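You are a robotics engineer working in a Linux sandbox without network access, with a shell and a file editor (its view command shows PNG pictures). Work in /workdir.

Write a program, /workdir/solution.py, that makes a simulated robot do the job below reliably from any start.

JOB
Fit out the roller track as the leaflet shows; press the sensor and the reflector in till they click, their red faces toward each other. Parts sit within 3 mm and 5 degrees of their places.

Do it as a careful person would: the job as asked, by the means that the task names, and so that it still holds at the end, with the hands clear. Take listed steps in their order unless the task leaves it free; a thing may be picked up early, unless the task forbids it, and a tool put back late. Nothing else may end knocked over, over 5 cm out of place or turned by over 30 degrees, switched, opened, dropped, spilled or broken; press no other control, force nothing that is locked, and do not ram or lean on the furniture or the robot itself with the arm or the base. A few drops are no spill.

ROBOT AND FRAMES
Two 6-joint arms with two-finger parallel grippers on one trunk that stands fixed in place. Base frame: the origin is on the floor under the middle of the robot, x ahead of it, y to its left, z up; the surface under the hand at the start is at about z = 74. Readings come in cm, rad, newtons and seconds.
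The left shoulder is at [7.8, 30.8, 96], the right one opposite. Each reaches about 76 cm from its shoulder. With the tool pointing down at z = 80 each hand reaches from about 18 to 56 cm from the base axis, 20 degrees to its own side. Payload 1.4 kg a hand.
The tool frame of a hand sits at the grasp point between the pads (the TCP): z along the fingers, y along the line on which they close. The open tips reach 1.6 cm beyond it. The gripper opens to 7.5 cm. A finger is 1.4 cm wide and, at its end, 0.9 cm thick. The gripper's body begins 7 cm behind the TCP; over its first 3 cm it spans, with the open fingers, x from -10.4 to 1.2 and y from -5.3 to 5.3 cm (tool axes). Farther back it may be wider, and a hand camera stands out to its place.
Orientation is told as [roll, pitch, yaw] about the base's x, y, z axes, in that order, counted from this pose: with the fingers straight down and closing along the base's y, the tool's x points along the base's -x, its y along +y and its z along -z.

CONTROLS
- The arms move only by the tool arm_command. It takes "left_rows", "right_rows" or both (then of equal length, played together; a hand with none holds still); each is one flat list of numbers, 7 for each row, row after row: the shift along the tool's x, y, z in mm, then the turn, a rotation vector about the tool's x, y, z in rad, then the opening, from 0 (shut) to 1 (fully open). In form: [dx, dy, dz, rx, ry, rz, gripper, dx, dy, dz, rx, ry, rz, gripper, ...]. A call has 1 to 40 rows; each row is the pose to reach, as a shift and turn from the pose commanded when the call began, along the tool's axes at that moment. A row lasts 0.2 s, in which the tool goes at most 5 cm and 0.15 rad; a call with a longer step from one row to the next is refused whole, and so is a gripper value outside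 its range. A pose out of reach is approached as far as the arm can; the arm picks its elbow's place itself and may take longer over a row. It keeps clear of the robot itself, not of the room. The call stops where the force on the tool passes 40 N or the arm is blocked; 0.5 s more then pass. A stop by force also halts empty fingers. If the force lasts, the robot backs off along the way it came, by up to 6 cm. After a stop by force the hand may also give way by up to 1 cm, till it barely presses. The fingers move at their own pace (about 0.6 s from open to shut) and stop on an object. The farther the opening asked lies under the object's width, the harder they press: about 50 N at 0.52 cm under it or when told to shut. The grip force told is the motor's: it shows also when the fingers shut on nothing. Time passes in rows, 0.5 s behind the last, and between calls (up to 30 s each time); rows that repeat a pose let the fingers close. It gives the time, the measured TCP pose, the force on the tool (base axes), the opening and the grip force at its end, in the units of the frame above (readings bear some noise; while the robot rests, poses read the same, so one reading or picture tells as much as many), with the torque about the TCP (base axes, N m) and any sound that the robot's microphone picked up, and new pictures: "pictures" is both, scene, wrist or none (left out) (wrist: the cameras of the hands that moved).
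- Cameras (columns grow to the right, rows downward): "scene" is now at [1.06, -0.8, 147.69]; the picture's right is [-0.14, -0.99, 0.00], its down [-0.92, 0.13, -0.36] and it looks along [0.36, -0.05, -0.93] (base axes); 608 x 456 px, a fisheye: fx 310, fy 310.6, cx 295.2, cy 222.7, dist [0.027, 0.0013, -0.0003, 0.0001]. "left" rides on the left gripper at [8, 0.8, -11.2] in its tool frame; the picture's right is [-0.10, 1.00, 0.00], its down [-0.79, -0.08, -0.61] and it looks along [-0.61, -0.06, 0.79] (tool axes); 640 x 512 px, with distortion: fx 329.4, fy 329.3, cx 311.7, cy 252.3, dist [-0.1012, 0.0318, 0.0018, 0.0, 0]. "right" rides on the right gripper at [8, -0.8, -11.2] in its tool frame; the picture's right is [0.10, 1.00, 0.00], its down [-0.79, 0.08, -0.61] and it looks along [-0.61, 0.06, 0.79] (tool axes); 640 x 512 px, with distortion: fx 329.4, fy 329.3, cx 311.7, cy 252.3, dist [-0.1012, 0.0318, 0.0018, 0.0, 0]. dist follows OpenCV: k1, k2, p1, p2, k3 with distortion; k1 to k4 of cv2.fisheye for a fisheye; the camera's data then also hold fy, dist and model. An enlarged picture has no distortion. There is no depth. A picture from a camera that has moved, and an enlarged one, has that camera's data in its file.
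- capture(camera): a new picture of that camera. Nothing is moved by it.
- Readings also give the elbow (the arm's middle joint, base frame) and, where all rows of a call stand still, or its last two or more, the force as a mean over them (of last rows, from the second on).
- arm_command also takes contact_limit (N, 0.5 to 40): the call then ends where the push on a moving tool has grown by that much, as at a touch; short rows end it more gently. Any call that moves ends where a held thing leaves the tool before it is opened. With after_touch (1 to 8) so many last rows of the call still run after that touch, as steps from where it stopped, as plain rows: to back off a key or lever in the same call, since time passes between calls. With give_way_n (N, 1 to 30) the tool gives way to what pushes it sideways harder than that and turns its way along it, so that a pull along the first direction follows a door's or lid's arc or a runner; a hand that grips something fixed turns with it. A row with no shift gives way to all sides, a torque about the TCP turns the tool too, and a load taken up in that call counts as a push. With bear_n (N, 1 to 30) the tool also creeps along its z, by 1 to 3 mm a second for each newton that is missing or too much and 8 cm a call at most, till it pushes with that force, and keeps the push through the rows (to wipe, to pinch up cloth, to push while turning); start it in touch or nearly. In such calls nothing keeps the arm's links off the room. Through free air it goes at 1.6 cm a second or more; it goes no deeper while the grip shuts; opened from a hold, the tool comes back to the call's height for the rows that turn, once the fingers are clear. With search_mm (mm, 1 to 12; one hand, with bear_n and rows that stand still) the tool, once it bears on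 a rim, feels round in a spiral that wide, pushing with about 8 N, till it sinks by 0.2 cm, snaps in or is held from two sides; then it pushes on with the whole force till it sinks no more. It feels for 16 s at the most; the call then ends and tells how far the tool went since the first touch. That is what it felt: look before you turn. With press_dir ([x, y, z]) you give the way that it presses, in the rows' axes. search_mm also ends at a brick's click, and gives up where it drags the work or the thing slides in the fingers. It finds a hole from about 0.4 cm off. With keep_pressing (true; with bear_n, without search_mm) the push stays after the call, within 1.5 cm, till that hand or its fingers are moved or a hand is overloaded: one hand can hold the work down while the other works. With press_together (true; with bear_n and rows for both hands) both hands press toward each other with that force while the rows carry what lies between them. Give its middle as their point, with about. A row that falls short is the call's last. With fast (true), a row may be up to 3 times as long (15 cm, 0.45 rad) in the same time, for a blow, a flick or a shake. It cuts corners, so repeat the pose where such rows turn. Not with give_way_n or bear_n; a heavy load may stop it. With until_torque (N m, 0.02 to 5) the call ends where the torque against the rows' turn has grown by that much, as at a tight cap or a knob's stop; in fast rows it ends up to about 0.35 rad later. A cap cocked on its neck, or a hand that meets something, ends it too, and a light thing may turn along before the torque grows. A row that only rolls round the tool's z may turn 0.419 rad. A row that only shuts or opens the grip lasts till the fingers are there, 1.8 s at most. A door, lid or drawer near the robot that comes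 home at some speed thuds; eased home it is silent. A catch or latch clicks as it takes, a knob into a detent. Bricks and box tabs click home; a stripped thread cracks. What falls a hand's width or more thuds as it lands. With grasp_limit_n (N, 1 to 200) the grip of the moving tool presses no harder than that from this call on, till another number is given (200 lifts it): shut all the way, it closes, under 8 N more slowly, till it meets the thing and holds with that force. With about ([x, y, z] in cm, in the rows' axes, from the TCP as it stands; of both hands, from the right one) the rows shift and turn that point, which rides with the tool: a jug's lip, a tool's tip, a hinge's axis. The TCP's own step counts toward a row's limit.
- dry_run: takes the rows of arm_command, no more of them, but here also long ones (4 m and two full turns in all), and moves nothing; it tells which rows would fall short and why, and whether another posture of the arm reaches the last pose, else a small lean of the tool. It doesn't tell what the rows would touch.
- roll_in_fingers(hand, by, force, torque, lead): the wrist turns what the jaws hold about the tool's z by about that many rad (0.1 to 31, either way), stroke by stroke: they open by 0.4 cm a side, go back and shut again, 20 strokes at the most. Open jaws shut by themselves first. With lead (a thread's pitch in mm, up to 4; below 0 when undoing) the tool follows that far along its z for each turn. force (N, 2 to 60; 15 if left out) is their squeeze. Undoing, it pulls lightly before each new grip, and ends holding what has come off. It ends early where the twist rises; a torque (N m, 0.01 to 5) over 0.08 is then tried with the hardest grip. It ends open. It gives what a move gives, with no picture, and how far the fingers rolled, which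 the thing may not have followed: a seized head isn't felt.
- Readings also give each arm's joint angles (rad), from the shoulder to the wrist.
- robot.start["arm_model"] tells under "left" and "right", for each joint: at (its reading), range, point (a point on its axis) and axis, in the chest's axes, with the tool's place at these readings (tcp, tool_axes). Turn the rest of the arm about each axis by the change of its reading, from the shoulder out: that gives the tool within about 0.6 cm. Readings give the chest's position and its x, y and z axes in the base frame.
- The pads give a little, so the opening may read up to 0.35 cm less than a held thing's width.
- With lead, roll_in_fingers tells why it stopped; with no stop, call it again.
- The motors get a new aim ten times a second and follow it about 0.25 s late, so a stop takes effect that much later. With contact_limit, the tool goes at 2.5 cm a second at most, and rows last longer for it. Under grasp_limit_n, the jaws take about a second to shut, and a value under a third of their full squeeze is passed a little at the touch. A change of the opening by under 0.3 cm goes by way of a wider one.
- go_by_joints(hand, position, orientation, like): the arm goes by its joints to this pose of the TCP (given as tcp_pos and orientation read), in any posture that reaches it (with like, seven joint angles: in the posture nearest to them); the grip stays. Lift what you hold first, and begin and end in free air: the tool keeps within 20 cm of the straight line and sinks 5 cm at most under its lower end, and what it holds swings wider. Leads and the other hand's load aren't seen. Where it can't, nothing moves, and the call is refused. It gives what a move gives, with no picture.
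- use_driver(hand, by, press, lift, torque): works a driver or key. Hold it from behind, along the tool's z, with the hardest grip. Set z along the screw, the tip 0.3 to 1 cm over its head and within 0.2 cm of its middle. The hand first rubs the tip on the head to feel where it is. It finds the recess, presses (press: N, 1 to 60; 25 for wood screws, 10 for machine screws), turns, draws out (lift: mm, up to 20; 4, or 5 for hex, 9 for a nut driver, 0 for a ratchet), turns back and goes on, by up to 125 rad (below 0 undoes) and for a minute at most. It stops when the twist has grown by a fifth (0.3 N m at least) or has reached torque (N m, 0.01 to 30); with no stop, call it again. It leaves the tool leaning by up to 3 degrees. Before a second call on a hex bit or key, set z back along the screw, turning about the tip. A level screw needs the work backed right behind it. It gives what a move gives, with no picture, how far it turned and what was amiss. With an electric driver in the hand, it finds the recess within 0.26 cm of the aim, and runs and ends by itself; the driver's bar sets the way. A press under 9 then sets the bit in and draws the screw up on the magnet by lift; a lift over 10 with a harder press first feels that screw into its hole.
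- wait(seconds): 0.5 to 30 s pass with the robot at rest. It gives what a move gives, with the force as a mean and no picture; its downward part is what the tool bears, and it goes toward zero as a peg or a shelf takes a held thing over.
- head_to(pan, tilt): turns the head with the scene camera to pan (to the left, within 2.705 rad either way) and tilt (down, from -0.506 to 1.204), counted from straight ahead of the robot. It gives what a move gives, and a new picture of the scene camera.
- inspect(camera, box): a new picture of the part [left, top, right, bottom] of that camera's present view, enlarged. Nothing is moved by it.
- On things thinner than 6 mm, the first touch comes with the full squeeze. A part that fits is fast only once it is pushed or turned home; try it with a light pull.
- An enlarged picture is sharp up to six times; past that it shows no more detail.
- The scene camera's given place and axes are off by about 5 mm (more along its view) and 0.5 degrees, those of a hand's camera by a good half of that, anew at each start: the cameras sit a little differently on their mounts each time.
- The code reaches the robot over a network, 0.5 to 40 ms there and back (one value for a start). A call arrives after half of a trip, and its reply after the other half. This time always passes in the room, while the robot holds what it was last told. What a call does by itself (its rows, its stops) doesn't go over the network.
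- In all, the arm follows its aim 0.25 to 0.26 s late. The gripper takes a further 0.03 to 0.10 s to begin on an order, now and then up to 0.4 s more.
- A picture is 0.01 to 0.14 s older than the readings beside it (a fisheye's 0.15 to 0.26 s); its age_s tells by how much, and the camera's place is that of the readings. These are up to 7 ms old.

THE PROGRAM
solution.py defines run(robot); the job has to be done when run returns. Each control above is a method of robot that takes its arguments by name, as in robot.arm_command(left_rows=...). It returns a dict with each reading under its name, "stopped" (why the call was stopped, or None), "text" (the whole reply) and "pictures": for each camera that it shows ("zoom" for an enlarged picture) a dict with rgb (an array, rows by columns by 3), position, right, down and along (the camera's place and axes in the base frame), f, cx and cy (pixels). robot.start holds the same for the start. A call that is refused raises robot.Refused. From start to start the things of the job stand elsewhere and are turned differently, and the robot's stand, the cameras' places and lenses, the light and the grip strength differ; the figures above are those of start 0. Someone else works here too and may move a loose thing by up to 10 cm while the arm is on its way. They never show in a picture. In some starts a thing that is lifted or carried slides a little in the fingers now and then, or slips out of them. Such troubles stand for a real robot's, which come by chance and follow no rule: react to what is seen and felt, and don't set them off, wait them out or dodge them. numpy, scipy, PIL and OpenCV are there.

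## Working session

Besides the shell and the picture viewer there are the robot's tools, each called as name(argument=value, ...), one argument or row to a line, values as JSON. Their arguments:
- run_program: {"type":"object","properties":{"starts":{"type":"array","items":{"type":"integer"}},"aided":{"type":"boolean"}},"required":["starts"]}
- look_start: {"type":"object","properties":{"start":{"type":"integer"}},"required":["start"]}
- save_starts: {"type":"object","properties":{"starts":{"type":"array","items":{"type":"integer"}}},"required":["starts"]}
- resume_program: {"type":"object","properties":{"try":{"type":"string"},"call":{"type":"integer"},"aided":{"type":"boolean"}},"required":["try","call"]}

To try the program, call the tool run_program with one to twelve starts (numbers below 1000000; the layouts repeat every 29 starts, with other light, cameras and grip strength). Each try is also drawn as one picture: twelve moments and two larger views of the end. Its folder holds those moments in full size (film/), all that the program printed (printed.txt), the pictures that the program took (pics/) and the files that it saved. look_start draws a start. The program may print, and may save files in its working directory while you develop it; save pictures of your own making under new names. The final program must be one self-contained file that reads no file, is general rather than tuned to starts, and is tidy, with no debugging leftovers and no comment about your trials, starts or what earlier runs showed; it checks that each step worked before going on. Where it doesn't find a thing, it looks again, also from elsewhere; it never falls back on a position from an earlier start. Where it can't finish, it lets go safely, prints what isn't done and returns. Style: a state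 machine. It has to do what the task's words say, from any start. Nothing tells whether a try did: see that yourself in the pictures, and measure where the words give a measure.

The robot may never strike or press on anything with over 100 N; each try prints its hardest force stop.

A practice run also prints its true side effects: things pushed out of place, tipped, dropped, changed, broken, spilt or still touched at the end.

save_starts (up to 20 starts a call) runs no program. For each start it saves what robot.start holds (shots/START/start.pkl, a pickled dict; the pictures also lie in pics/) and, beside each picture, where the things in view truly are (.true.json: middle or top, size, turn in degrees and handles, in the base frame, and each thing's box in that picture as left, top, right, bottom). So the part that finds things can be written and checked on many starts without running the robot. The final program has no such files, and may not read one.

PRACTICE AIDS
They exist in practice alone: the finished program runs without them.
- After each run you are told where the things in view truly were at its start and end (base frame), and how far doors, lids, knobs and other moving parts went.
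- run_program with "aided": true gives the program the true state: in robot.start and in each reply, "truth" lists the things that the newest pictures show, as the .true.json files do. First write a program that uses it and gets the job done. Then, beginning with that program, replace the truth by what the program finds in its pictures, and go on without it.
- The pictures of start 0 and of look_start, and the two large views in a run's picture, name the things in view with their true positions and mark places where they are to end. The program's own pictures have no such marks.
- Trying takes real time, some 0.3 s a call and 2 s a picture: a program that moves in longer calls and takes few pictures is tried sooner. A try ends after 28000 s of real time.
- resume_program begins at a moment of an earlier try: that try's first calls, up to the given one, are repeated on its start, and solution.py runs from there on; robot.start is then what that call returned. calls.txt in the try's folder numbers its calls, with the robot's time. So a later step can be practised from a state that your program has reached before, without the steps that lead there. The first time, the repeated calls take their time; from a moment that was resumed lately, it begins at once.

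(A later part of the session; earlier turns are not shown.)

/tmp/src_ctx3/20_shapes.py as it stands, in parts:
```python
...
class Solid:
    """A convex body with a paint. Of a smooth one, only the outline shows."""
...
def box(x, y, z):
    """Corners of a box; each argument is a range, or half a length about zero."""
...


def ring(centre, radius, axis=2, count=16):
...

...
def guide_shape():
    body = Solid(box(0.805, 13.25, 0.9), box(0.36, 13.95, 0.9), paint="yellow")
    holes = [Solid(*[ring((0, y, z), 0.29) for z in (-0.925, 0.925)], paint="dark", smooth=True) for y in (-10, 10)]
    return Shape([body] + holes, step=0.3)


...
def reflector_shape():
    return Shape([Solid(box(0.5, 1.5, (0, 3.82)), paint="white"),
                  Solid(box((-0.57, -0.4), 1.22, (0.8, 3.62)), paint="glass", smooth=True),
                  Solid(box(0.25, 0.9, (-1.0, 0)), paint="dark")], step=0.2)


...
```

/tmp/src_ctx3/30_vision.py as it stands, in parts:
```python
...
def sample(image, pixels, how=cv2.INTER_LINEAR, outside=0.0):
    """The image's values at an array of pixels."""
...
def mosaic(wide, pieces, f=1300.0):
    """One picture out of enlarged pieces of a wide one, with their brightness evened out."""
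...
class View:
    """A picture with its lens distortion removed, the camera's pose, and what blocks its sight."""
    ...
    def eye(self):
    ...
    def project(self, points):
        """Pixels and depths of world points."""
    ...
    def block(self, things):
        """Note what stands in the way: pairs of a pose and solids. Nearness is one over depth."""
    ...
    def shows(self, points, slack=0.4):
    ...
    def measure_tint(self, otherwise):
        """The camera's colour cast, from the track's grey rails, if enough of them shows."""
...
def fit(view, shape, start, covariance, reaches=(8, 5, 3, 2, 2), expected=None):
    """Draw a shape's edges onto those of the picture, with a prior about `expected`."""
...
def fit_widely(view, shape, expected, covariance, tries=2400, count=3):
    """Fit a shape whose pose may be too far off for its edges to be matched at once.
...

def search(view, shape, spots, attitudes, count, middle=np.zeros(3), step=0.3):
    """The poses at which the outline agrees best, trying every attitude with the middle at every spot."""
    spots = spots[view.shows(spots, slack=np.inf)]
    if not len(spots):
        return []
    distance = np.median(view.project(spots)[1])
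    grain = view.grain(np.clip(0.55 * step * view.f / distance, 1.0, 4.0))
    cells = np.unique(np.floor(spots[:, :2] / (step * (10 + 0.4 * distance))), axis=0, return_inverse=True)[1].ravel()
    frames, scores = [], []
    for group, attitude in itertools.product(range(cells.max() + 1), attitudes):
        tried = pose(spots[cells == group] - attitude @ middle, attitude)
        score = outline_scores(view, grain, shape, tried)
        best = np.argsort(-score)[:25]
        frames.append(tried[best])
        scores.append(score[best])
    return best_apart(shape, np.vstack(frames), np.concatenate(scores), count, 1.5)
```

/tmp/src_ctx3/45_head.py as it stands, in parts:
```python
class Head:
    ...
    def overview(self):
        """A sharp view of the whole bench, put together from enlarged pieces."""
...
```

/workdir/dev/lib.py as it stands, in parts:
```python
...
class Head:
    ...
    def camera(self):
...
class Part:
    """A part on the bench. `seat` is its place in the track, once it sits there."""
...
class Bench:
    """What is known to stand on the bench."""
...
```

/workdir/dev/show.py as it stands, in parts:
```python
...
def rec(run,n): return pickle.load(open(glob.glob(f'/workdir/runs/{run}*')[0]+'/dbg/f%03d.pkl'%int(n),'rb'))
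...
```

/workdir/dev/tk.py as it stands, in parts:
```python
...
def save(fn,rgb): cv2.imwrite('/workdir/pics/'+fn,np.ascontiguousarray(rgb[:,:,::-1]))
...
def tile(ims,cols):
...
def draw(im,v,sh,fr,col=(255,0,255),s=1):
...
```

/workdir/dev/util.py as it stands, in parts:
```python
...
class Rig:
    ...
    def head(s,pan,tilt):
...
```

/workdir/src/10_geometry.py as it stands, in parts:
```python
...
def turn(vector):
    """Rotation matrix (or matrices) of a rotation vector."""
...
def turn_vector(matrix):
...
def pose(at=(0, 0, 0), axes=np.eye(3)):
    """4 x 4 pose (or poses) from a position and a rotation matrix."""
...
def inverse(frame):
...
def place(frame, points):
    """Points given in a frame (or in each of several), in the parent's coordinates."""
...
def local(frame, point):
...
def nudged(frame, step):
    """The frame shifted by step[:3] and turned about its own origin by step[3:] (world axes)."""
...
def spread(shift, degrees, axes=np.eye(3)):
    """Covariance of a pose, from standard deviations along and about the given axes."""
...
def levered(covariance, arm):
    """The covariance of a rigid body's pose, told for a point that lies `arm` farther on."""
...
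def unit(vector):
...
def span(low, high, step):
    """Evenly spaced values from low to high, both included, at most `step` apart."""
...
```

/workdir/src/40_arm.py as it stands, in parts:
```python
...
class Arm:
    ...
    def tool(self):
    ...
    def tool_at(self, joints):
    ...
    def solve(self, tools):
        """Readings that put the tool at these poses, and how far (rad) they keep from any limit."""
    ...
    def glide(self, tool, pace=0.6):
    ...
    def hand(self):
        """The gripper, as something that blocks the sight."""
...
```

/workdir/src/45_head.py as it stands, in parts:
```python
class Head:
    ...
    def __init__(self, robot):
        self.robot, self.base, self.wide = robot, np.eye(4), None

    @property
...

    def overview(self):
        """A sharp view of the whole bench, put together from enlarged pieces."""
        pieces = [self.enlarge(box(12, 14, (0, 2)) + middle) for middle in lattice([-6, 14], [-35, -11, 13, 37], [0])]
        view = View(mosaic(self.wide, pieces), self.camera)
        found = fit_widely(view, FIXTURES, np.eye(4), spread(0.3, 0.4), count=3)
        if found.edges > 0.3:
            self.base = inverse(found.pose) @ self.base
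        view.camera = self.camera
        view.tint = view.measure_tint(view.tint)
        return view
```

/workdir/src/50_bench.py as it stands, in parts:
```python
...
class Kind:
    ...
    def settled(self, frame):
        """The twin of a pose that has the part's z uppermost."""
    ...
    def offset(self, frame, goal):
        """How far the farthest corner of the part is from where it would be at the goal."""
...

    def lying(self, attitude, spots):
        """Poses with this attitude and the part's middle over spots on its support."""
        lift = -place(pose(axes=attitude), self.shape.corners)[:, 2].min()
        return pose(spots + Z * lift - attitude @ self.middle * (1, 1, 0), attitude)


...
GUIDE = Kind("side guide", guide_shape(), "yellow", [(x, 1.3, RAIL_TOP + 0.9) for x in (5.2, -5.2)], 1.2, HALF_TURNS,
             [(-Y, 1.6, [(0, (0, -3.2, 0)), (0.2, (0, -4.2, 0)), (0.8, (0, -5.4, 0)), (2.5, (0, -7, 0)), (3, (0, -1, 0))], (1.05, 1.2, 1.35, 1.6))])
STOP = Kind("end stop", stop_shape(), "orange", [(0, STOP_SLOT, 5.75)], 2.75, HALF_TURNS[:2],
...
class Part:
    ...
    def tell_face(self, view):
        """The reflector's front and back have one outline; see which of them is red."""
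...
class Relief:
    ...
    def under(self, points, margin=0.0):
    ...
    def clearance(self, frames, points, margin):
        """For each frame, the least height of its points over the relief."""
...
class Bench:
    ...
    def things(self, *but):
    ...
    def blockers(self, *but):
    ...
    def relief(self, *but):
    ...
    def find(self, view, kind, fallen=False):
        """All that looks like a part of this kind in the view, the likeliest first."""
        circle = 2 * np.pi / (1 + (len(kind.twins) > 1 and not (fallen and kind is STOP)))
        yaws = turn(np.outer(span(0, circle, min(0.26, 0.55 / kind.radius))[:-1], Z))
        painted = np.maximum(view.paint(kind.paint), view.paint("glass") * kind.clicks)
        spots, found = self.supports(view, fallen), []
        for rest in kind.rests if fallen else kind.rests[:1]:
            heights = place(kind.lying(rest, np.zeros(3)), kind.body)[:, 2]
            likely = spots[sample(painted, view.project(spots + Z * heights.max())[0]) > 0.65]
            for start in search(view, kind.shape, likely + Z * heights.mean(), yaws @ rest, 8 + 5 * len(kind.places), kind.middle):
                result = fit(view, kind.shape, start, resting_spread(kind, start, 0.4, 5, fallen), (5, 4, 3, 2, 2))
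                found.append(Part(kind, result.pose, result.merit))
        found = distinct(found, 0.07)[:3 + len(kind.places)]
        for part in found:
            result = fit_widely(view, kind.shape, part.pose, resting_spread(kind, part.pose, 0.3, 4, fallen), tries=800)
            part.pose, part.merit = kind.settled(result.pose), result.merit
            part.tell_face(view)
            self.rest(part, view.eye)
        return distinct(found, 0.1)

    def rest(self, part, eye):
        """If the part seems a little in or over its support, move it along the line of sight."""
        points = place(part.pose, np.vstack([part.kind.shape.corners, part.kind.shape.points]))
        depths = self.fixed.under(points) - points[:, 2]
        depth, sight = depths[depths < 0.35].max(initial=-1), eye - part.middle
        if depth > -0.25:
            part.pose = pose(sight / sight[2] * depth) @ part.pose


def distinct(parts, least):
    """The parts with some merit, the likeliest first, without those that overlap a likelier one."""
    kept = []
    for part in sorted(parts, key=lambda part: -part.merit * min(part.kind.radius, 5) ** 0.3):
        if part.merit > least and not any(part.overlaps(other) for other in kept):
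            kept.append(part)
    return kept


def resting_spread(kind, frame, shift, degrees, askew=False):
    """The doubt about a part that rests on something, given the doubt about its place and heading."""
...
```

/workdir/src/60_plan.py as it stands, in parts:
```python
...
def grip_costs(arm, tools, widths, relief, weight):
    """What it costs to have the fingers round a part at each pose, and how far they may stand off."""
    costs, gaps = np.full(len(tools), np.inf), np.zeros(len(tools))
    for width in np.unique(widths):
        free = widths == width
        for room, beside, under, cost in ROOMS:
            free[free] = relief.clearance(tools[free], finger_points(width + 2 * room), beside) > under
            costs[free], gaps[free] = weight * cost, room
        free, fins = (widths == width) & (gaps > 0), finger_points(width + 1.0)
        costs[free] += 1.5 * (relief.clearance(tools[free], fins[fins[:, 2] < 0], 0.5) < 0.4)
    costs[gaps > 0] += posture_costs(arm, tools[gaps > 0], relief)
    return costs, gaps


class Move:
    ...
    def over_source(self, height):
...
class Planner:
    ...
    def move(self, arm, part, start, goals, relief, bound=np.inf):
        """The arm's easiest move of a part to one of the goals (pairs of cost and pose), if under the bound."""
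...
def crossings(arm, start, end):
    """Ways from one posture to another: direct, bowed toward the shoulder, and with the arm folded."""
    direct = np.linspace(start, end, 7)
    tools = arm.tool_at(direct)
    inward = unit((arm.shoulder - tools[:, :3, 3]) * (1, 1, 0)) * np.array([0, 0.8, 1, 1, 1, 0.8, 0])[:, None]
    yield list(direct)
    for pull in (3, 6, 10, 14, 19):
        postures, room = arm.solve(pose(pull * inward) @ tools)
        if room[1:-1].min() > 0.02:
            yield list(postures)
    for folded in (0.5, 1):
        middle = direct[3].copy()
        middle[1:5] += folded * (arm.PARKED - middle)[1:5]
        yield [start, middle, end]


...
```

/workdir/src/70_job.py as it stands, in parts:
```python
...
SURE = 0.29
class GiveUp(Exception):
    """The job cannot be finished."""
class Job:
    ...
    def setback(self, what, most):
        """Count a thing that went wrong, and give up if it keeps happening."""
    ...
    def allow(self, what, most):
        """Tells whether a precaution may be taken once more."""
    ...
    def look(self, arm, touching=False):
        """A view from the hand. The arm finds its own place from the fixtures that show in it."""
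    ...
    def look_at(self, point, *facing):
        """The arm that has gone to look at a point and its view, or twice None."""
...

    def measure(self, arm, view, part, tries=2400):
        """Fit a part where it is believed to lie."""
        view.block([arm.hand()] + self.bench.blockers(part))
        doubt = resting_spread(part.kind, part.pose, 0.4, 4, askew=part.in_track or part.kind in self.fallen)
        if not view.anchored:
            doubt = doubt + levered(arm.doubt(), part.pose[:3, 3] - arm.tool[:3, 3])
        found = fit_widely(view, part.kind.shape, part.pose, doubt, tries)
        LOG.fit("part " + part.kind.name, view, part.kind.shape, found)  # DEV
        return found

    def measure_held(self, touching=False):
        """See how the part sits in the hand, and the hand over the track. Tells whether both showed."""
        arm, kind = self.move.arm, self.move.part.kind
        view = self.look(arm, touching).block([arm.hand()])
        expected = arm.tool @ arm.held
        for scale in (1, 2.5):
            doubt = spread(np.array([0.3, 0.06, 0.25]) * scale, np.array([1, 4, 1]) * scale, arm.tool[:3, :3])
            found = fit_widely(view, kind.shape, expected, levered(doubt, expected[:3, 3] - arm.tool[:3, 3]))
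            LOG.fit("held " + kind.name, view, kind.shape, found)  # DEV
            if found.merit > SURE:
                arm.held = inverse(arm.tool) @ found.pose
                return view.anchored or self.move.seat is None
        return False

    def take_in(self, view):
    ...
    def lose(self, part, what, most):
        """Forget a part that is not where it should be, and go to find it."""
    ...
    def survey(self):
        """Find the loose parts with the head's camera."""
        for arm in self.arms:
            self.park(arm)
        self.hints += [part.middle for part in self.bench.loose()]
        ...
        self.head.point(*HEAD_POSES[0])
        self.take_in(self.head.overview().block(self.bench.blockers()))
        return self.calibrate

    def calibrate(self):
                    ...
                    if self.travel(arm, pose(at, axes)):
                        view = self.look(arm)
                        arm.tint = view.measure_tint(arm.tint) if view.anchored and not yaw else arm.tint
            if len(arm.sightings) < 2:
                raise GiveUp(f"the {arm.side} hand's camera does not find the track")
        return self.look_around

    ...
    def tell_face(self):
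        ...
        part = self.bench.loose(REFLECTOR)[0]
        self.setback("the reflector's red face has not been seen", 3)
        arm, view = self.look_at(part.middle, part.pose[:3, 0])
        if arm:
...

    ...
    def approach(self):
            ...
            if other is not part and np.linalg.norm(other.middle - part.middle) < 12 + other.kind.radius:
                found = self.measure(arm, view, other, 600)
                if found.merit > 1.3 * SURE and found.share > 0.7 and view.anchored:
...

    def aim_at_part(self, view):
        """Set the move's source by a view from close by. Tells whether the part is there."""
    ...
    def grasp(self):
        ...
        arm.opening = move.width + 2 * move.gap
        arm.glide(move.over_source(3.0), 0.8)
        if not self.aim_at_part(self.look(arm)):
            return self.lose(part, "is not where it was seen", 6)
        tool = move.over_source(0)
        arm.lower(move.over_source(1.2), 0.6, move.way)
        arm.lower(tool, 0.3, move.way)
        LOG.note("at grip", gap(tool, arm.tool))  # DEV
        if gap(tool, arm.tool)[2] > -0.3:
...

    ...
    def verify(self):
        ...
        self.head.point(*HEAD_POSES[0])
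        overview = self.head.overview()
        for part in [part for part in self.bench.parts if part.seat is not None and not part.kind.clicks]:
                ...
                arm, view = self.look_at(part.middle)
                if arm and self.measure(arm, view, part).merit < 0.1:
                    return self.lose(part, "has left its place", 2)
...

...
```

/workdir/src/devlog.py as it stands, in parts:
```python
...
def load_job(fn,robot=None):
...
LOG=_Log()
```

View /workdir/pics/show.png

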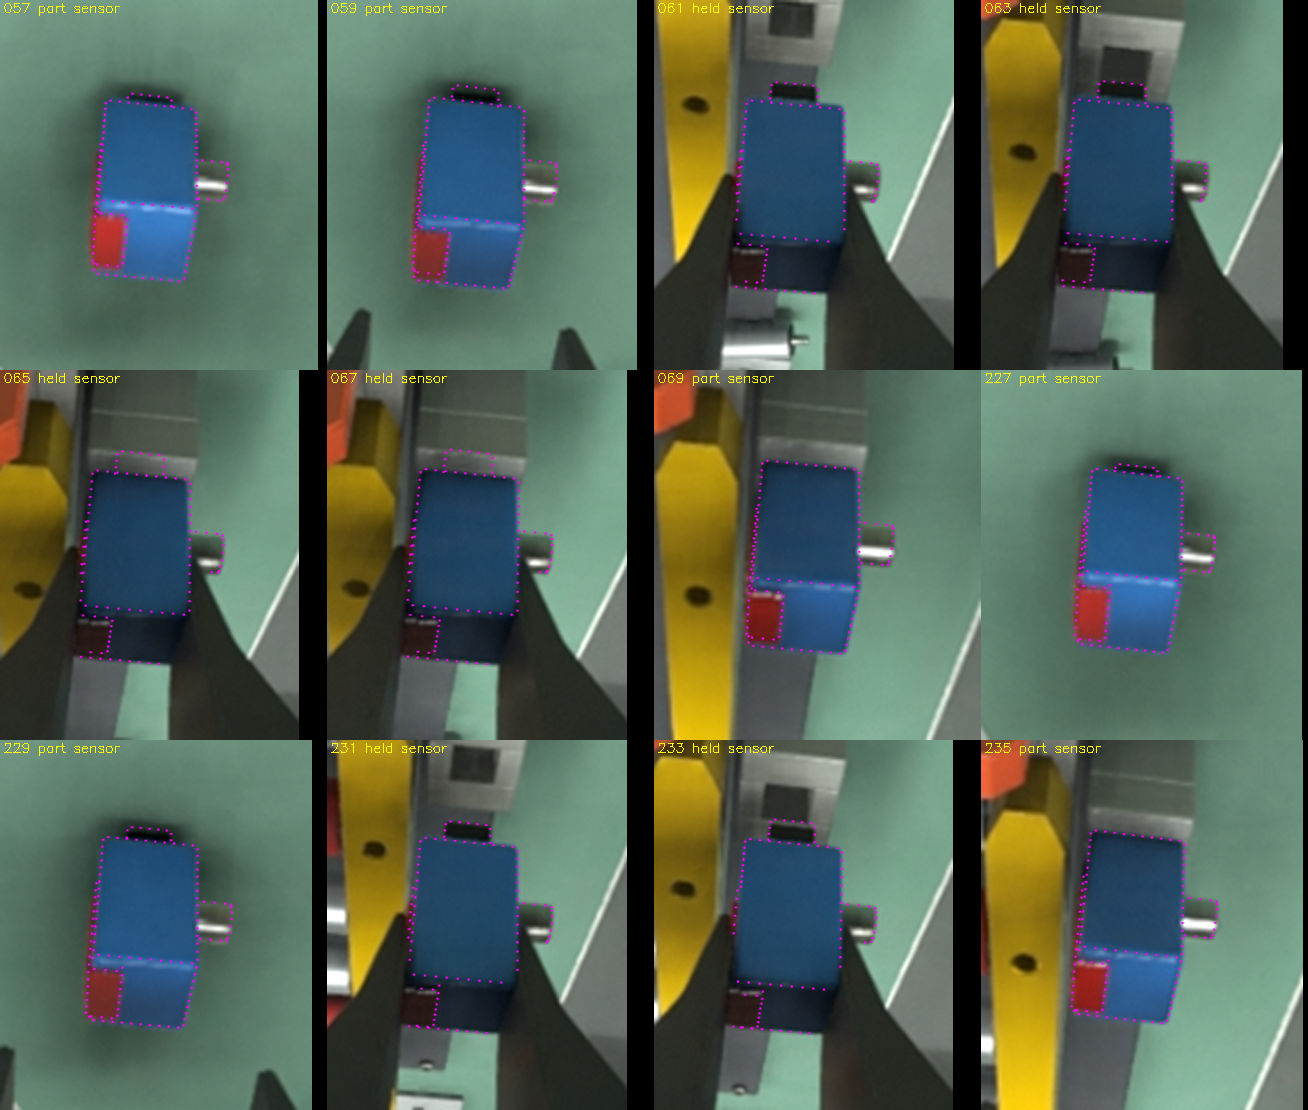

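```bash
cd /workdir && cp -r src /tmp/src_ctx4 && cat dev/plan_test.py && python - <<'E'
import re
def sub(fn,a,b,n=1):
    s=open(fn).read(); assert s.count(a)>=1,(fn,a); assert n!=1 or s.count(a)==1,(fn,a,s.count(a)); open(fn,'w').write(s.replace(a,b))
sub('src/20_shapes.py','''Solid(box(0.5, 1.5, (0, 3.82)), paint="white"),
                  Solid(box((-0.57, -0.4), 1.22, (0.8, 3.62)), paint="glass", smooth=True),
                  Solid(box(0.25, 0.9, (-1.0, 0)), paint="dark")''','''Solid(box(0.51, 1.495, (0, 3.83)), paint="white"),
                  Solid(box((-0.58, -0.4), 1.18, (1.13, 3.53)), paint="glass", smooth=True),
                  Solid(box(0.25, 0.87, (-1.0, 0)), paint="dark")''')
sub('src/20_shapes.py','''holes = [Solid(*[ring((0, y, z), 0.29) for z in (-0.925, 0.925)], paint="dark", smooth=True) for y in (-10, 10)]''',
'''holes = [Solid(*[ring((0, y, z), 0.29) for z in (-0.925, 0.925)], paint="dark") for y in (-10, 10)]''')
sub('src/30_vision.py','''def search(view,''','''def fit_either(view, shape, beliefs, tries=2400):
    """Fit by each belief (a pose and its covariance). A later one has to fit clearly better to win."""
    fits = [fit_widely(view, shape, expected, covariance, tries) for expected, covariance in beliefs]
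    return max(enumerate(fits), key=lambda entry: entry[1].merit * 0.9 ** entry[0])[1]


def search(view,''')
sub('src/50_bench.py','''[(0, (0, -3.2, 0)), (0.2, (0, -4.2, 0)), (0.8, (0, -5.4, 0)), (2.5, (0, -7, 0)), (3, (0, -1, 0))]''','''[(0, (0, -3.2, 0)), (0.2, (0, -4.2, 0)), (0.8, (0, -5.4, 0)), (2.5, (0, -7, 0))]''')
sub('src/50_bench.py','''    def lying(self, attitude, spots):''','''    def level(self, frame):
        """The nearest attitude in which the part rests on a level surface."""
        ups = np.array([rest[2] for rest in self.rests]) @ self.twins[:, :3, :3] @ frame[:3, :3].T
        up = max(ups.reshape(-1, 3), key=lambda up: up[2])
        return Rotation.align_vectors([Z], [up])[0].as_matrix() @ frame[:3, :3]

    def lying(self, attitude, spots):''')
sub('src/50_bench.py','''            result = fit_widely(view, kind.shape, part.pose, resting_spread(kind, part.pose, 0.3, 4, fallen), tries=800)
            part.pose, part.merit = kind.settled(result.pose), result.merit
            part.tell_face(view)
            self.rest(part, view.eye)
        return distinct(found, 0.1)

    def rest(self, part, eye):
        """If the part seems a little in or over its support, move it along the line of sight."""
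        points = place(part.pose, np.vstack([part.kind.shape.corners, part.kind.shape.points]))
        depths = self.fixed.under(points) - points[:, 2]
        depth, sight = depths[depths < 0.35].max(initial=-1), eye - part.middle
        if depth > -0.25:
            part.pose = pose(sight / sight[2] * depth) @ part.pose
''','''            result = fit_either(view, kind.shape, self.beliefs(part, view.eye), 800)
            part.pose, part.merit = kind.settled(result.pose), result.merit
            part.tell_face(view)
            self.rest(part, view.eye)
        return distinct(found, 0.1)

    def beliefs(self, part, eye):
        """How a part may lie: level on what is under it, if that is flat, or else askew."""
        kind, sight = part.kind, eye - part.middle
        attitude = kind.level(part.pose)
        level = pose(part.middle - attitude @ kind.middle, attitude)
        points = place(level, np.vstack([kind.shape.corners, kind.shape.points]))
        soles = points[points[:, 2] < points[:, 2].min() + 0.05]
        beliefs = [(part.pose, resting_spread(kind, part.pose, 0.4, 4, askew=True))]
        for height in np.unique(self.fixed.under(soles).round(1))[::-1]:
            rise = height - soles[0, 2]
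            if abs(rise) < 0.75 and np.mean(self.fixed.under(soles + sight / sight[2] * rise) > height - 0.1) > 0.45:
                return [(pose(sight / sight[2] * rise) @ level, spread([0.4, 0.4, 0.06], [0.5, 0.5, 4]))] + beliefs
        return beliefs

    def rest(self, part, eye):
        """If the part seems a little in or over its support, move it along the line of sight."""
        points = place(part.pose, np.vstack([part.kind.shape.corners, part.kind.shape.points]))
        depths = self.fixed.under(points) - points[:, 2]
        depth, sight = depths[depths < 0.35].max(initial=-1), eye - part.middle
        if depth > -0.25:
            part.pose = pose(sight / sight[2] * depth) @ part.pose
''')
sub('src/50_bench.py','''def distinct(parts, least):''','''def fit_part(view, kind, beliefs, tries=2400):
    """Fit a part from close by. A guide's long edges fit anywhere along it, so its holes are sought."""
    found = fit_either(view, kind.shape, beliefs, tries)
    if kind is GUIDE:
        slides = np.outer(span(-10.5, 10.5, 0.1), found.pose[:3, 1])
        top, darkness = 0.9 * np.sign(local(found.pose, view.eye)[2]), 0
        for y in (-10, 10):
            core, rim = (place(found.pose, ring((0, y, top), radius, count=8)) + slides[:, None] for radius in (0.15, 0.55))
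            inside, outside = (sample(view.tones, view.project(points)[0])[..., 0] for points in (core, rim))
            darkness += np.maximum(1 - inside.mean(1) / (outside.min(1) + 1), 0) * view.shows(rim).all(1)
        if darkness.max() > darkness[len(slides) // 2] + 0.15:
            slid = fit_widely(view, kind.shape, pose(slides[darkness.argmax()]) @ found.pose, beliefs[0][1], tries)
            return slid if slid.merit > 0.9 * found.merit else found
    return found


def distinct(parts, least):''')
sub('src/45_head.py','''        self.robot, self.base, self.wide = robot, np.eye(4), None
''','''        self.robot, self.base, self.wide, self.tint = robot, np.eye(4), None, None
''')
sub('src/45_head.py','''    def overview(self):
        """A sharp view of the whole bench, put together from enlarged pieces."""''','''    def overview(self, things):
        """A sharp view of the whole bench, put together from enlarged pieces."""''')
sub('src/45_head.py','''        view = View(mosaic(self.wide, pieces), self.camera)
''','''        view = View(mosaic(self.wide, pieces), self.camera).block(things)
''')
sub('src/45_head.py','''        view.tint = view.measure_tint(view.tint)
''','''        view.tint = self.tint = view.measure_tint(view.tint) if self.tint is None else self.tint
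''')
sub('src/60_plan.py','''    """Ways from one posture to another: direct, bowed toward the shoulder, and with the arm folded."""
    direct = np.linspace(start, end, 7)
    tools = arm.tool_at(direct)
    inward = unit((arm.shoulder - tools[:, :3, 3]) * (1, 1, 0)) * np.array([0, 0.8, 1, 1, 1, 0.8, 0])[:, None]
    yield list(direct)
    for pull in (3, 6, 10, 14, 19):
        postures, room = arm.solve(pose(pull * inward) @ tools)
        if room[1:-1].min() > 0.02:
            yield list(postures)
''','''    """Ways from one posture to another: direct, drawn in toward the shoulder, and with the arm folded."""
    direct = np.linspace(start, end, 7)
    yield list(direct)
    for pull, picks in itertools.product((3, 6, 10, 14, 19), ([0, 1, 2, 3, 4, 5, 6], [0, 0, 2, 3, 4, 6, 6])):
        tools = arm.tool_at(direct[picks])
        inward = unit((arm.shoulder - tools[:, :3, 3]) * (1, 1, 0)) * np.array([0, 0.9, 1, 1, 1, 0.9, 0])[:, None]
        postures, room = arm.solve(pose(pull * inward) @ tools)
        if room[1:-1].min() > 0.02:
            yield list(postures)
''')
sub('src/60_plan.py','''        costs[free] += 1.5 * (relief.clearance(tools[free], fins[fins[:, 2] < 0], 0.5) < 0.4)
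''','''        costs[free] += 1.5 * (relief.clearance(tools[free], fins[fins[:, 2] < 0], 0.5) < 0.4)
        costs[free] += 1.0 * (relief.clearance(tools[free], fins, 0.5) < 0.2)
''')
J='src/70_job.py'
sub(J,'''    def measure(self, arm, view, part, tries=2400):
        """Fit a part where it is believed to lie."""
        view.block([arm.hand()] + self.bench.blockers(part))
        doubt = resting_spread(part.kind, part.pose, 0.4, 4, askew=part.in_track or part.kind in self.fallen)
        if not view.anchored:
            doubt = doubt + levered(arm.doubt(), part.pose[:3, 3] - arm.tool[:3, 3])
        found = fit_widely(view, part.kind.shape, part.pose, doubt, tries)
''','''    def measure(self, arm, view, part, seat=None, tries=2400):
        """Fit a part where it is believed to lie, or in a seat."""
        view.block([arm.hand()] + self.bench.blockers(part))
        beliefs = [(seat, spread(0.08, 0.5))] if seat is not None else []
        beliefs += self.bench.beliefs(part, view.eye)
        extra = 0 if view.anchored else levered(arm.doubt(), part.pose[:3, 3] - arm.tool[:3, 3])
        found = fit_part(view, part.kind, [(frame, doubt + extra) for frame, doubt in beliefs], tries)
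''')
sub(J,'''        view = self.look(arm, touching).block([arm.hand()])
        expected = arm.tool @ arm.held
        for scale in (1, 2.5):
            doubt = spread(np.array([0.3, 0.06, 0.25]) * scale, np.array([1, 4, 1]) * scale, arm.tool[:3, :3])
            found = fit_widely(view, kind.shape, expected, levered(doubt, expected[:3, 3] - arm.tool[:3, 3]))
            LOG.fit("held " + kind.name, view, kind.shape, found)  # DEV
            if found.merit > SURE:
                arm.held = inverse(arm.tool) @ found.pose
                return view.anchored or self.move.seat is None
        return False
''','''        view = self.look(arm, touching).block([arm.hand()] + self.bench.blockers(self.move.part))
        expected = arm.tool @ arm.held
        doubts = [spread([0.25, 0.06, 0.2], [1, 2.5, 1], arm.tool[:3, :3]), spread([0.7, 0.1, 0.5], [2, 11, 2], arm.tool[:3, :3])]
        found = fit_part(view, kind, [(expected, levered(doubt, expected[:3, 3] - arm.tool[:3, 3])) for doubt in doubts], 3600)
        LOG.fit("held " + kind.name, view, kind.shape, found)  # DEV
        if found.merit > SURE:
            arm.held = inverse(arm.tool) @ found.pose
        return found.merit > SURE and (view.anchored or self.move.seat is None)
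''')
sub(J,'''self.head.overview().block(''','''self.head.overview(self.bench.things()).block(''')
sub(J,'''overview = self.head.overview()''','''overview = self.head.overview(self.bench.things())''')
sub(J,'''self.measure(arm, view, other, 600)''','''self.measure(arm, view, other, tries=600)''')
sub(J,'''        view = self.look(arm)
        found = self.measure(arm, view, part)
        if found.merit < SURE:
            arm, view = self.look_at(part.middle)
            found = self.measure(arm, view, part) if arm else found''','''        view = self.look(arm)
        found = self.measure(arm, view, part, move.seat)
        if found.merit < SURE:
            arm, view = self.look_at(part.middle)
            found = self.measure(arm, view, part, move.seat) if arm else found''')
sub(J,'''if arm and self.measure(arm, view, part).merit < 0.1:''','''if arm and self.measure(arm, view, part, part.seat).merit < 0.1:''')
sub(J,'''        arm.glide(move.over_source(3.0), 0.8)
        if not self.aim_at_part(self.look(arm)):
            return self.lose(part, "is not where it was seen", 6)
''','''        arm.glide(move.over_source(3.0), 0.8)
        before = move.source
        if not self.aim_at_part(self.look(arm)):
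            return self.lose(part, "is not where it was seen", 6)
        if part.kind.offset(move.source, part.kind.settled(before)) > 0.8 and self.allow("look again", 6):
            return self.choose
''')
sub(J,'''        self.setback("the reflector's red face has not been seen", 3)
''','''        if not self.allow("look at the reflector", 4):
            raise GiveUp("the reflector's red face does not show")
''')
E
python build.py
```

```text
from tk import *
import lib
class R: pass
def scene(s):
    leaf,parts,c=load(f'/workdir/dev/bench{s}.pkl'); r=R(); r.start=data(s)['start']; arms=[Arm(r,h) for h in('left','right')]
    for a in arms: a.base=pose(-np.r_[c[:2],74])
    B=Bench(leaf); B.parts=[Part(p.kind,p.pose,p.merit) for p in parts if p.merit>.29]
    for p in B.parts: B.rest(p,np.r_[1-c[0],-c[1],73])
    return B,arms
if __name__=='__main__':
  for s in map(int,sys.argv[1:]):
    B,arms=scene(s); P=Planner(B,arms); t0=time.time(); L=[]; LOG.w=L.append
    for k in KINDS:
        for tries in range(12):
            if not B.open_places(k) or not B.loose(k): break
            m=P.next_move(k)
            if m is None: L.append('  FAIL %s %s'%(k.name,B.loose(k)[0].middle)); B.parts.remove(B.loose(k)[0]); continue
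            if m.cost>6.5 or m.seat is None or m.part.seat is not None: LOG.move(m)
            m.part.pose=m.part.kind.settled(m.target); m.part.seat=m.seat
    print(s,'%.0fs'%(time.time()-t0)); print('\n'.join(L).replace('  MOVE',''),flush=True)
```

```bash
cd /workdir && cat > dev/t.py <<'E'
from show import *
import re
run='020_start4'; B=Bench(pose((14.5,-1.2,0)))
def pr(n,f,t): print(n,'e%.2f p%.2f s%.2f m%.2f'%(f.edges,f.paint,f.share,f.merit),f.pose[:3,3],turn_vector(f.pose[:3,:3])/DEG,np.sqrt(np.diag(f.covariance))[:3],'%.1fs'%(time.time()-t))
for n,k in ((118,GUIDE),(122,GUIDE),(129,GUIDE),(133,GUIDE),(155,GUIDE),(158,GUIDE),(168,STOP),(171,STOP),(239,REFLECTOR),(241,REFLECTOR),(252,REFLECTOR),(227,SENSOR),(15,BRAKE),(16,STEEL),(17,STEEL)):
    d=rec(run,n); v=view(d); p=Part(k,d['pose'],1); t=time.time(); b=B.beliefs(p,v.eye); print(len(b),end=' '); pr(n,fit_part(v,k,b),t)
print('check')
for n,k,i in ((141,GUIDE,0),(143,GUIDE,0),(153,GUIDE,0),(166,GUIDE,1),(179,STOP,0),(181,STOP,0),(211,STOP,0),(225,STOP,0),(260,REFLECTOR,0)):
    d=rec(run,n); v=view(d); p=Part(k,k.places[i],1); t=time.time(); b=[(k.places[i],spread(.08,.5))]+B.beliefs(p,v.eye); pr(n,fit_part(v,k,b),t)
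print('held')
for n,k in ((135,GUIDE),(137,GUIDE),(147,GUIDE),(149,GUIDE),(162,GUIDE),(175,STOP),(187,STOP),(189,STOP),(191,STOP),(199,STOP),(209,STOP),(256,REFLECTOR)):
    d=rec(run,n); v=view(d); job=load_job(sorted(glob.glob('/workdir/runs/%s/dbg/s*_finish.pkl'%run))[0])[0]; arm=job.arms[n not in (147,149)]; tool=v.camera@inverse(arm.mount); e=d['pose']; t=time.time()
    doubts = [spread([0.25, 0.06, 0.2], [1, 2.5, 1], tool[:3, :3]), spread([0.7, 0.1, 0.5], [2, 11, 2], tool[:3, :3])]
    pr(n,fit_part(v,k,[(e,levered(x,e[:3,3]-tool[:3,3])) for x in doubts],3600),t)
E
python dev/t.py
```

```text
2 118 e0.83 p0.91 s0.93 m0.75 [  3.15 -30.87   0.87] [ 0.33 -0.63 91.2 ] [0.04 0.01 0.05] 1.2s
2 122 e0.41 p0.89 s0.81 m0.34 [  9.85 -29.35   1.67] [ 0.42 -3.91 90.33] [0.07 0.02 0.06] 0.8s
2 129 e0.66 p0.95 s0.58 m0.53 [  3.16 -26.61   0.89] [ 0.15 -0.07 92.11] [0.14 0.01 0.06] 0.4s
2 133 e0.65 p0.95 s0.57 m0.52 [  3.12 -26.65   0.89] [ 0.12 -0.14 92.15] [0.17 0.01 0.05] 0.7s
2 155 e0.78 p0.91 s0.83 m0.68 [ 10.02 -29.16   0.87] [ 0.46 -0.45 91.1 ] [0.04 0.01 0.05] 0.6s
2 158 e0.81 p0.91 s0.86 m0.70 [ 10.02 -29.19   0.88] [ 0.06 -0.04 91.23] [0.04 0.01 0.05] 0.7s
2 168 e0.71 p0.95 s1.00 m0.68 [  9.99 -38.46   3.59] [ 0.03 -0.37 -0.31] [0.03 0.01 0.05] 0.7s
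2 171 e0.67 p0.94 s1.00 m0.63 [ 10.04 -38.46   3.61] [ 0.18  0.1  -0.25] [0.03 0.01 0.05] 0.5s
2 239 e0.63 p0.86 s0.78 m0.50 [ 11.32 -12.79   0.99] [ 0.03 -0.13 -8.13] [0.04 0.02 0.05] 0.7s
2 241 e0.58 p0.80 s0.64 m0.41 [ 11.22 -12.66   1.  ] [-0.03 -0.02 -8.21] [0.05 0.02 0.05] 0.4s
2 252 e0.57 p0.81 s0.68 m0.42 [ 11.31 -12.78   1.02] [-0.03  0.01 -7.02] [0.05 0.02 0.05] 0.8s
2 227 e0.68 p0.92 s1.00 m0.63 [ 21.41 -41.76   0.99] [   0.14   -0.19 -109.31] [0.04 0.03 0.05] 0.7s
2 15 e0.74 p0.97 s1.00 m0.72 [ 6.95 22.72  1.64] [ 5.09 -4.96 90.26] [0.01 0.05 0.11] 0.6s
2 16 e0.76 p0.96 s1.00 m0.73 [-4.24 26.06  1.66] [-0.01 -0.03 -0.01] [0.03 0.02 0.05] 1.1s
2 17 e0.72 p0.82 s1.00 m0.59 [-5.98 17.68  1.86] [-0.   -0.12 13.52] [0.04 0.04 0.05] 1.1s
check
141 e0.64 p0.93 s0.78 m0.56 [5.19 1.28 6.41] [-0.4  -0.52 -0.12] [0.01 0.07 0.06] 0.8s
143 e0.74 p0.97 s0.83 m0.68 [5.22 1.28 6.43] [ 0.2  -0.57 -0.15] [0.01 0.04 0.06] 0.7s
153 e0.78 p0.96 s0.86 m0.71 [5.19 1.32 6.54] [-0.08 -1.11  0.24] [0.01 0.04 0.06] 0.5s
166 e0.80 p0.88 s0.83 m0.66 [-5.22  1.28  6.38] [-0.27 -0.04  0.17] [0.01 0.04 0.06] 1.0s
179 e0.68 p0.97 s0.77 m0.61 [ -0.   -14.28   5.74] [-0.34  0.06  0.63] [0.04 0.01 0.06] 0.7s
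181 e0.71 p0.98 s0.78 m0.65 [ -0.05 -14.3    5.73] [-0.04 -0.17  0.62] [0.04 0.01 0.06] 0.6s
211 e0.35 p0.71 s0.92 m0.24 [ -0.48 -14.42   5.77] [-5.65 16.42  1.52] [0.05 0.02 0.14] 0.5s
225 e0.62 p0.91 s0.75 m0.52 [ -0.01 -14.31   5.75] [-0.26 -0.02  0.18] [0.06 0.01 0.05] 0.4s
260 e0.71 p0.83 s0.81 m0.56 [  7.45 -10.73   6.25] [-0.01 -0.05  0.  ] [0.04 0.02 0.05] 0.7s
held
135 e0.54 p0.88 s0.52 m0.39 [5.24 0.94 9.21] [-3.49 -0.29 -0.08] [0.02 0.22 0.07] 0.7s
137 e0.54 p0.88 s0.48 m0.38 [4.94 1.36 8.29] [0.89 0.1  0.27] [0.01 0.23 0.1 ] 0.6s
147 e0.56 p0.85 s0.42 m0.37 [5.2  1.23 6.29] [  2.35  -0.45 179.91] [0.04 0.07 0.19] 0.6s
149 e0.56 p0.83 s0.42 m0.36 [5.08 1.38 8.85] [ -0.68  -0.1  179.94] [0.03 0.07 0.19] 0.5s
162 e0.78 p0.89 s0.55 m0.58 [-5.39  1.32  8.51] [-1.22  0.43  0.45] [0.01 0.07 0.07] 0.5s
175 e0.66 p0.90 s0.65 m0.52 [  0.02 -14.26   9.36] [ 0.05 -0.14  0.01] [0.05 0.01 0.06] 0.3s
187 e0.59 p0.68 s0.64 m0.35 [  0.81 -14.27  10.57] [ 3.39 -8.14 -0.92] [0.06 0.01 0.07] 0.6s
189 e0.58 p0.75 s0.69 m0.39 [  0.18 -14.28   9.55] [ 0.59 -1.97  0.08] [0.05 0.01 0.07] 0.5s
191 e0.58 p0.85 s0.64 m0.44 [ -0.1  -14.27   7.7 ] [0.08 0.81 0.26] [0.05 0.01 0.08] 0.6s
199 e0.59 p0.90 s0.58 m0.45 [ -0.13 -14.21   8.93] [-0.53  3.12  0.36] [0.05 0.02 0.08] 0.6s
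209 e0.61 p0.89 s0.58 m0.46 [  0.02 -14.33   7.12] [ 0.08  0.16 -0.55] [0.05 0.01 0.07] 0.4s
256 e0.72 p0.81 s0.86 m0.56 [  7.2  -10.82   8.15] [-0.06  0.92  0.02] [0.05 0.01 0.05] 0.4s
```

```bash
cd /workdir && cat > dev/t.py <<'E'
from show import *
run='020_start4'
def pr(n,f): print(n,'e%.2f p%.2f s%.2f m%.2f'%(f.edges,f.paint,f.share,f.merit),f.pose[:3,3],turn_vector(f.pose[:3,:3])/DEG)
job=load_job(sorted(glob.glob('/workdir/runs/%s/dbg/s*_finish.pkl'%run))[0])[0]; ims=[]
for n,k in ((187,STOP),(189,STOP),(199,STOP),(147,GUIDE),(149,GUIDE)):
    d=rec(run,n); v=view(d); arm=job.arms[n not in (147,149)]; tool=v.camera@inverse(arm.mount); e=d['pose']; fs=[]
    for a in (range(-40,41,8) if k is STOP else range(-8,9,2)):
        s=tool@pose(axes=turn(Y*a*DEG))@inverse(tool)@e
        f=fit_widely(v,k.shape,s,levered(spread([0.5, 0.06, 0.4], [1, 4, 1], tool[:3, :3]),e[:3,3]-tool[:3,3]),3600); fs.append(f)
    fs.sort(key=lambda f:-f.merit)
    for f in fs[:3]: pr(n,f)
    im=cv2.resize(v.rgb,None,fx=2,fy=2,interpolation=cv2.INTER_CUBIC); draw(im,v,k.shape,fs[0].pose,s=2); ims.append(im[:900,500:800])
save('show.png',tile(ims,5))
E
python dev/t.py
```

```text
187 e0.66 p0.63 s0.61 m0.36 [  1.29 -14.23  10.4 ] [  2.81 -15.74  -1.15]
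187 e0.59 p0.68 s0.69 m0.36 [  0.78 -14.28  10.59] [ 3.39 -7.85 -0.89]
187 e0.59 p0.68 s0.64 m0.35 [  0.81 -14.27  10.57] [ 3.39 -8.18 -0.93]
189 e0.56 p0.84 s0.89 m0.46 [ -1.18 -14.3    9.82] [ 0.66 -3.89 -0.08]
189 e0.55 p0.83 s0.73 m0.42 [ -0.2  -14.3    9.59] [ 1.06 13.27  0.05]
189 e0.60 p0.75 s0.65 m0.39 [  0.17 -14.26   9.24] [ 0.36 -0.66  0.24]
199 e0.62 p0.87 s0.67 m0.48 [ -0.47 -14.24   9.51] [ 0.01 -3.45 -0.04]
199 e0.58 p0.90 s0.58 m0.45 [ -0.14 -14.22   8.95] [-0.5   3.19  0.3 ]
199 e0.52 p0.86 s0.69 m0.40 [  0.03 -14.27   9.43] [ 0.31  8.65 -0.58]
147 e0.57 p0.84 s0.41 m0.37 [5.21 1.23 6.34] [  2.47  -0.19 179.94]
147 e0.58 p0.84 s0.39 m0.36 [5.24 1.19 6.5 ] [  -2.17   -1.83 -179.78]
147 e0.57 p0.83 s0.41 m0.36 [5.23 1.21 6.42] [  -2.3    -0.98 -179.89]
149 e0.51 p0.83 s0.57 m0.36 [4.97 1.5  8.28] [  0.44  -6.13 179.18]
149 e0.56 p0.83 s0.41 m0.36 [5.08 1.38 8.88] [ -0.66   0.14 179.97]
149 e0.56 p0.83 s0.42 m0.36 [5.09 1.37 8.92] [   0.73   -0.61 -179.98]
```

View /workdir/pics/show.png

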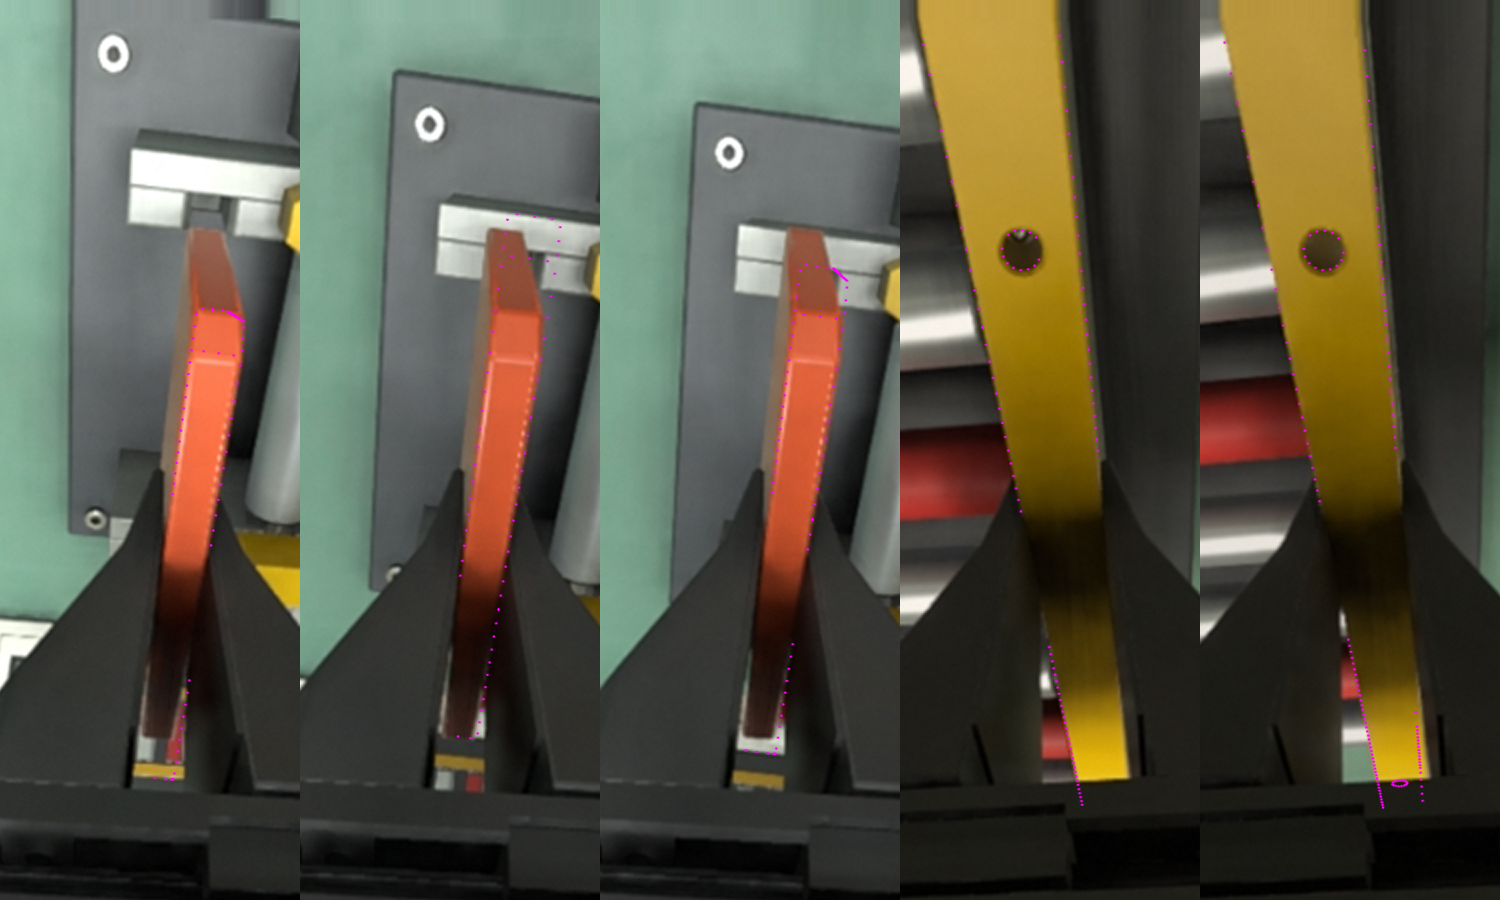

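```bash
cd /workdir && cat > dev/t.py <<'E'
from show import *
run='020_start4'
def pr(n,f): print(n,'e%.2f p%.2f s%.2f m%.2f'%(f.edges,f.paint,f.share,f.merit),f.pose[:3,3],turn_vector(f.pose[:3,:3])/DEG)
job=load_job(sorted(glob.glob('/workdir/runs/%s/dbg/s*_finish.pkl'%run))[0])[0]; ims=[]
from scipy.optimize import least_squares
arm=job.arms[1]
for n,rows in ((189,(232,312,362,738)),):
    d=rec(run,n); v=view(d); tool=v.camera@inverse(arm.mount); e=d['pose']
    print('tool',tool[:3,3],turn_vector(tool[:3,:3]@TOOL_DOWN)/DEG,'eye',v.eye)
    P=np.array([[-5.1,0,-3],[-5.1,0,2.47],[-4.56,0,3.05],[4.56,0,3.05]])
    fr=lambda p: nudged(e,np.array([p[0],0,p[1],0,p[2],0]))
    for a in (-.4,0,.4):
        r=least_squares(lambda p: v.project(place(fr(p),P))[0][:,1]*2-rows,[0,0,a]); print(r.x*[1,1,57.3],r.fun)
    f=fit(v,STOP.shape,fr(r.x),spread(.3,3)); pr(n,f)
    im=cv2.resize(v.rgb,None,fx=2,fy=2,interpolation=cv2.INTER_CUBIC); draw(im,v,STOP.shape,f.pose,s=2); ims.append(im[:900,500:800])
save('show.png',tile(ims,5))
E
python dev/t.py; sed -n 856,880p runs/020_start4/log.txt | cut -c1-150
```

```text
tool [ -0.32 -14.4   11.03] [-3.23  6.24  0.83] eye [ -7.18 -14.81  22.85]
[-0.57 -0.06  8.35] [-0.1   0.47 -0.43  0.06]
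[-0.57 -0.06  8.35] [-0.1   0.47 -0.43  0.06]
[-0.57 -0.06  8.35] [-0.1   0.47 -0.43  0.06]
189 e0.55 p0.82 s0.72 m0.41 [ -0.37 -14.29   9.43] [0.84 6.75 0.08]
  c546 r n6  at[0.18 -14.19 10.21] lag[-0.06 0.00 -0.33] w3.44 F[1 0 2] 
  f183 locate e0.65 p1.00 s0.19 at[-0.02 0.05 0.11][0.2 -0.0 0.0] sd[0.008 0.007 0.023]
  f184 part end stop e0.69 p0.97 s0.83 at[0.01 -14.06 5.70][3.8 -0.9 0.7] sd[0.103 0.051 0.127]
  c548 r n6  at[0.02 -14.17 9.50] lag[-0.01 -0.01 -0.29] w3.44 F[-2 0 1] 
  c549 r n6  at[0.09 -14.10 8.92] lag[-0.10 -0.08 -0.31] w3.44 F[-0 0 0] 
  c550 r n4  at[0.09 -14.19 8.48] lag[-0.17 -0.03 -0.29] w3.44 F[-0 1 2] 
  c551 r n6  at[-0.01 -14.24 8.24] lag[-0.14 0.04 -0.35] w3.44 F[0 -0 1] 
  c552 r n6  at[-0.06 -14.20 7.91] lag[-0.09 0.04 -0.32] w3.44 F[0 2 1] 
  c553 r n6  at[-0.02 -14.18 7.64] lag[-0.11 0.04 -0.35] w3.44 F[-0 -0 -0] 
  c554 r n6  at[-0.06 -14.20 7.28] lag[-0.07 0.08 -0.29] w3.44 F[1 0 1] 
  # at grip [0.04 0.04 0.02][0.1 -0.0 0.0]
  c555 r n4  at[-0.11 -14.41 7.22] lag[-0.02 0.28 -0.23] w0.72 F[-1 -0 1] 
== carry call 555 t 1110 real 1241
  c556 r n7  at[-0.19 -14.41 8.99] lag[0.06 0.28 0.50] w0.72 F[-1 -0 -3] 
  c557 r n5  at[-0.27 -14.49 14.84] lag[0.08 0.31 0.71] w0.72 F[-5 -1 -3] 
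  c558 r n3  at[-0.13 -14.62 14.93] lag[0.03 0.08 0.10] w0.72 F[-5 -3 -2] 
  c559 r n4  at[-0.02 -14.44 12.23] lag[-0.08 -0.11 -0.19] w0.72 F[5 1 0] 
== align call 559 t 1116 real 1248
  f185 locate e0.64 p1.00 s0.26 at[-0.17 0.06 0.12][0.1 0.2 0.1] sd[0.008 0.007 0.028]
  f186 held end stop e0.35 p0.70 s0.78 at[0.59 -14.19 10.50][1.6 -4.8 1.3] sd[0.076 0.019 0.193]
  f187 held end stop e0.60 p0.68 s0.64 at[0.80 -14.27 10.58][3.3 -8.1 -0.8] sd[0.063 0.016 0.077]
  # align [-0.57 0.06 -1.08][-3.3 8.1 0.8]
  c561 r n13  at[-0.12 -14.66 11.41] lag[-0.22 0.11 0.08] w0.72 F[6 2 -0] 
  c562 r n6  at[-0.46 -14.44 11.08] lag[-0.09 0.03 0.04] w0.72 F[-6 -3 -1] 
  f188 locate e0.64 p1.00 s0.27 at[-0.20 -0.06 0.02][-0.1 0.3 0.0] sd[0.008 0.008 0.028]
```

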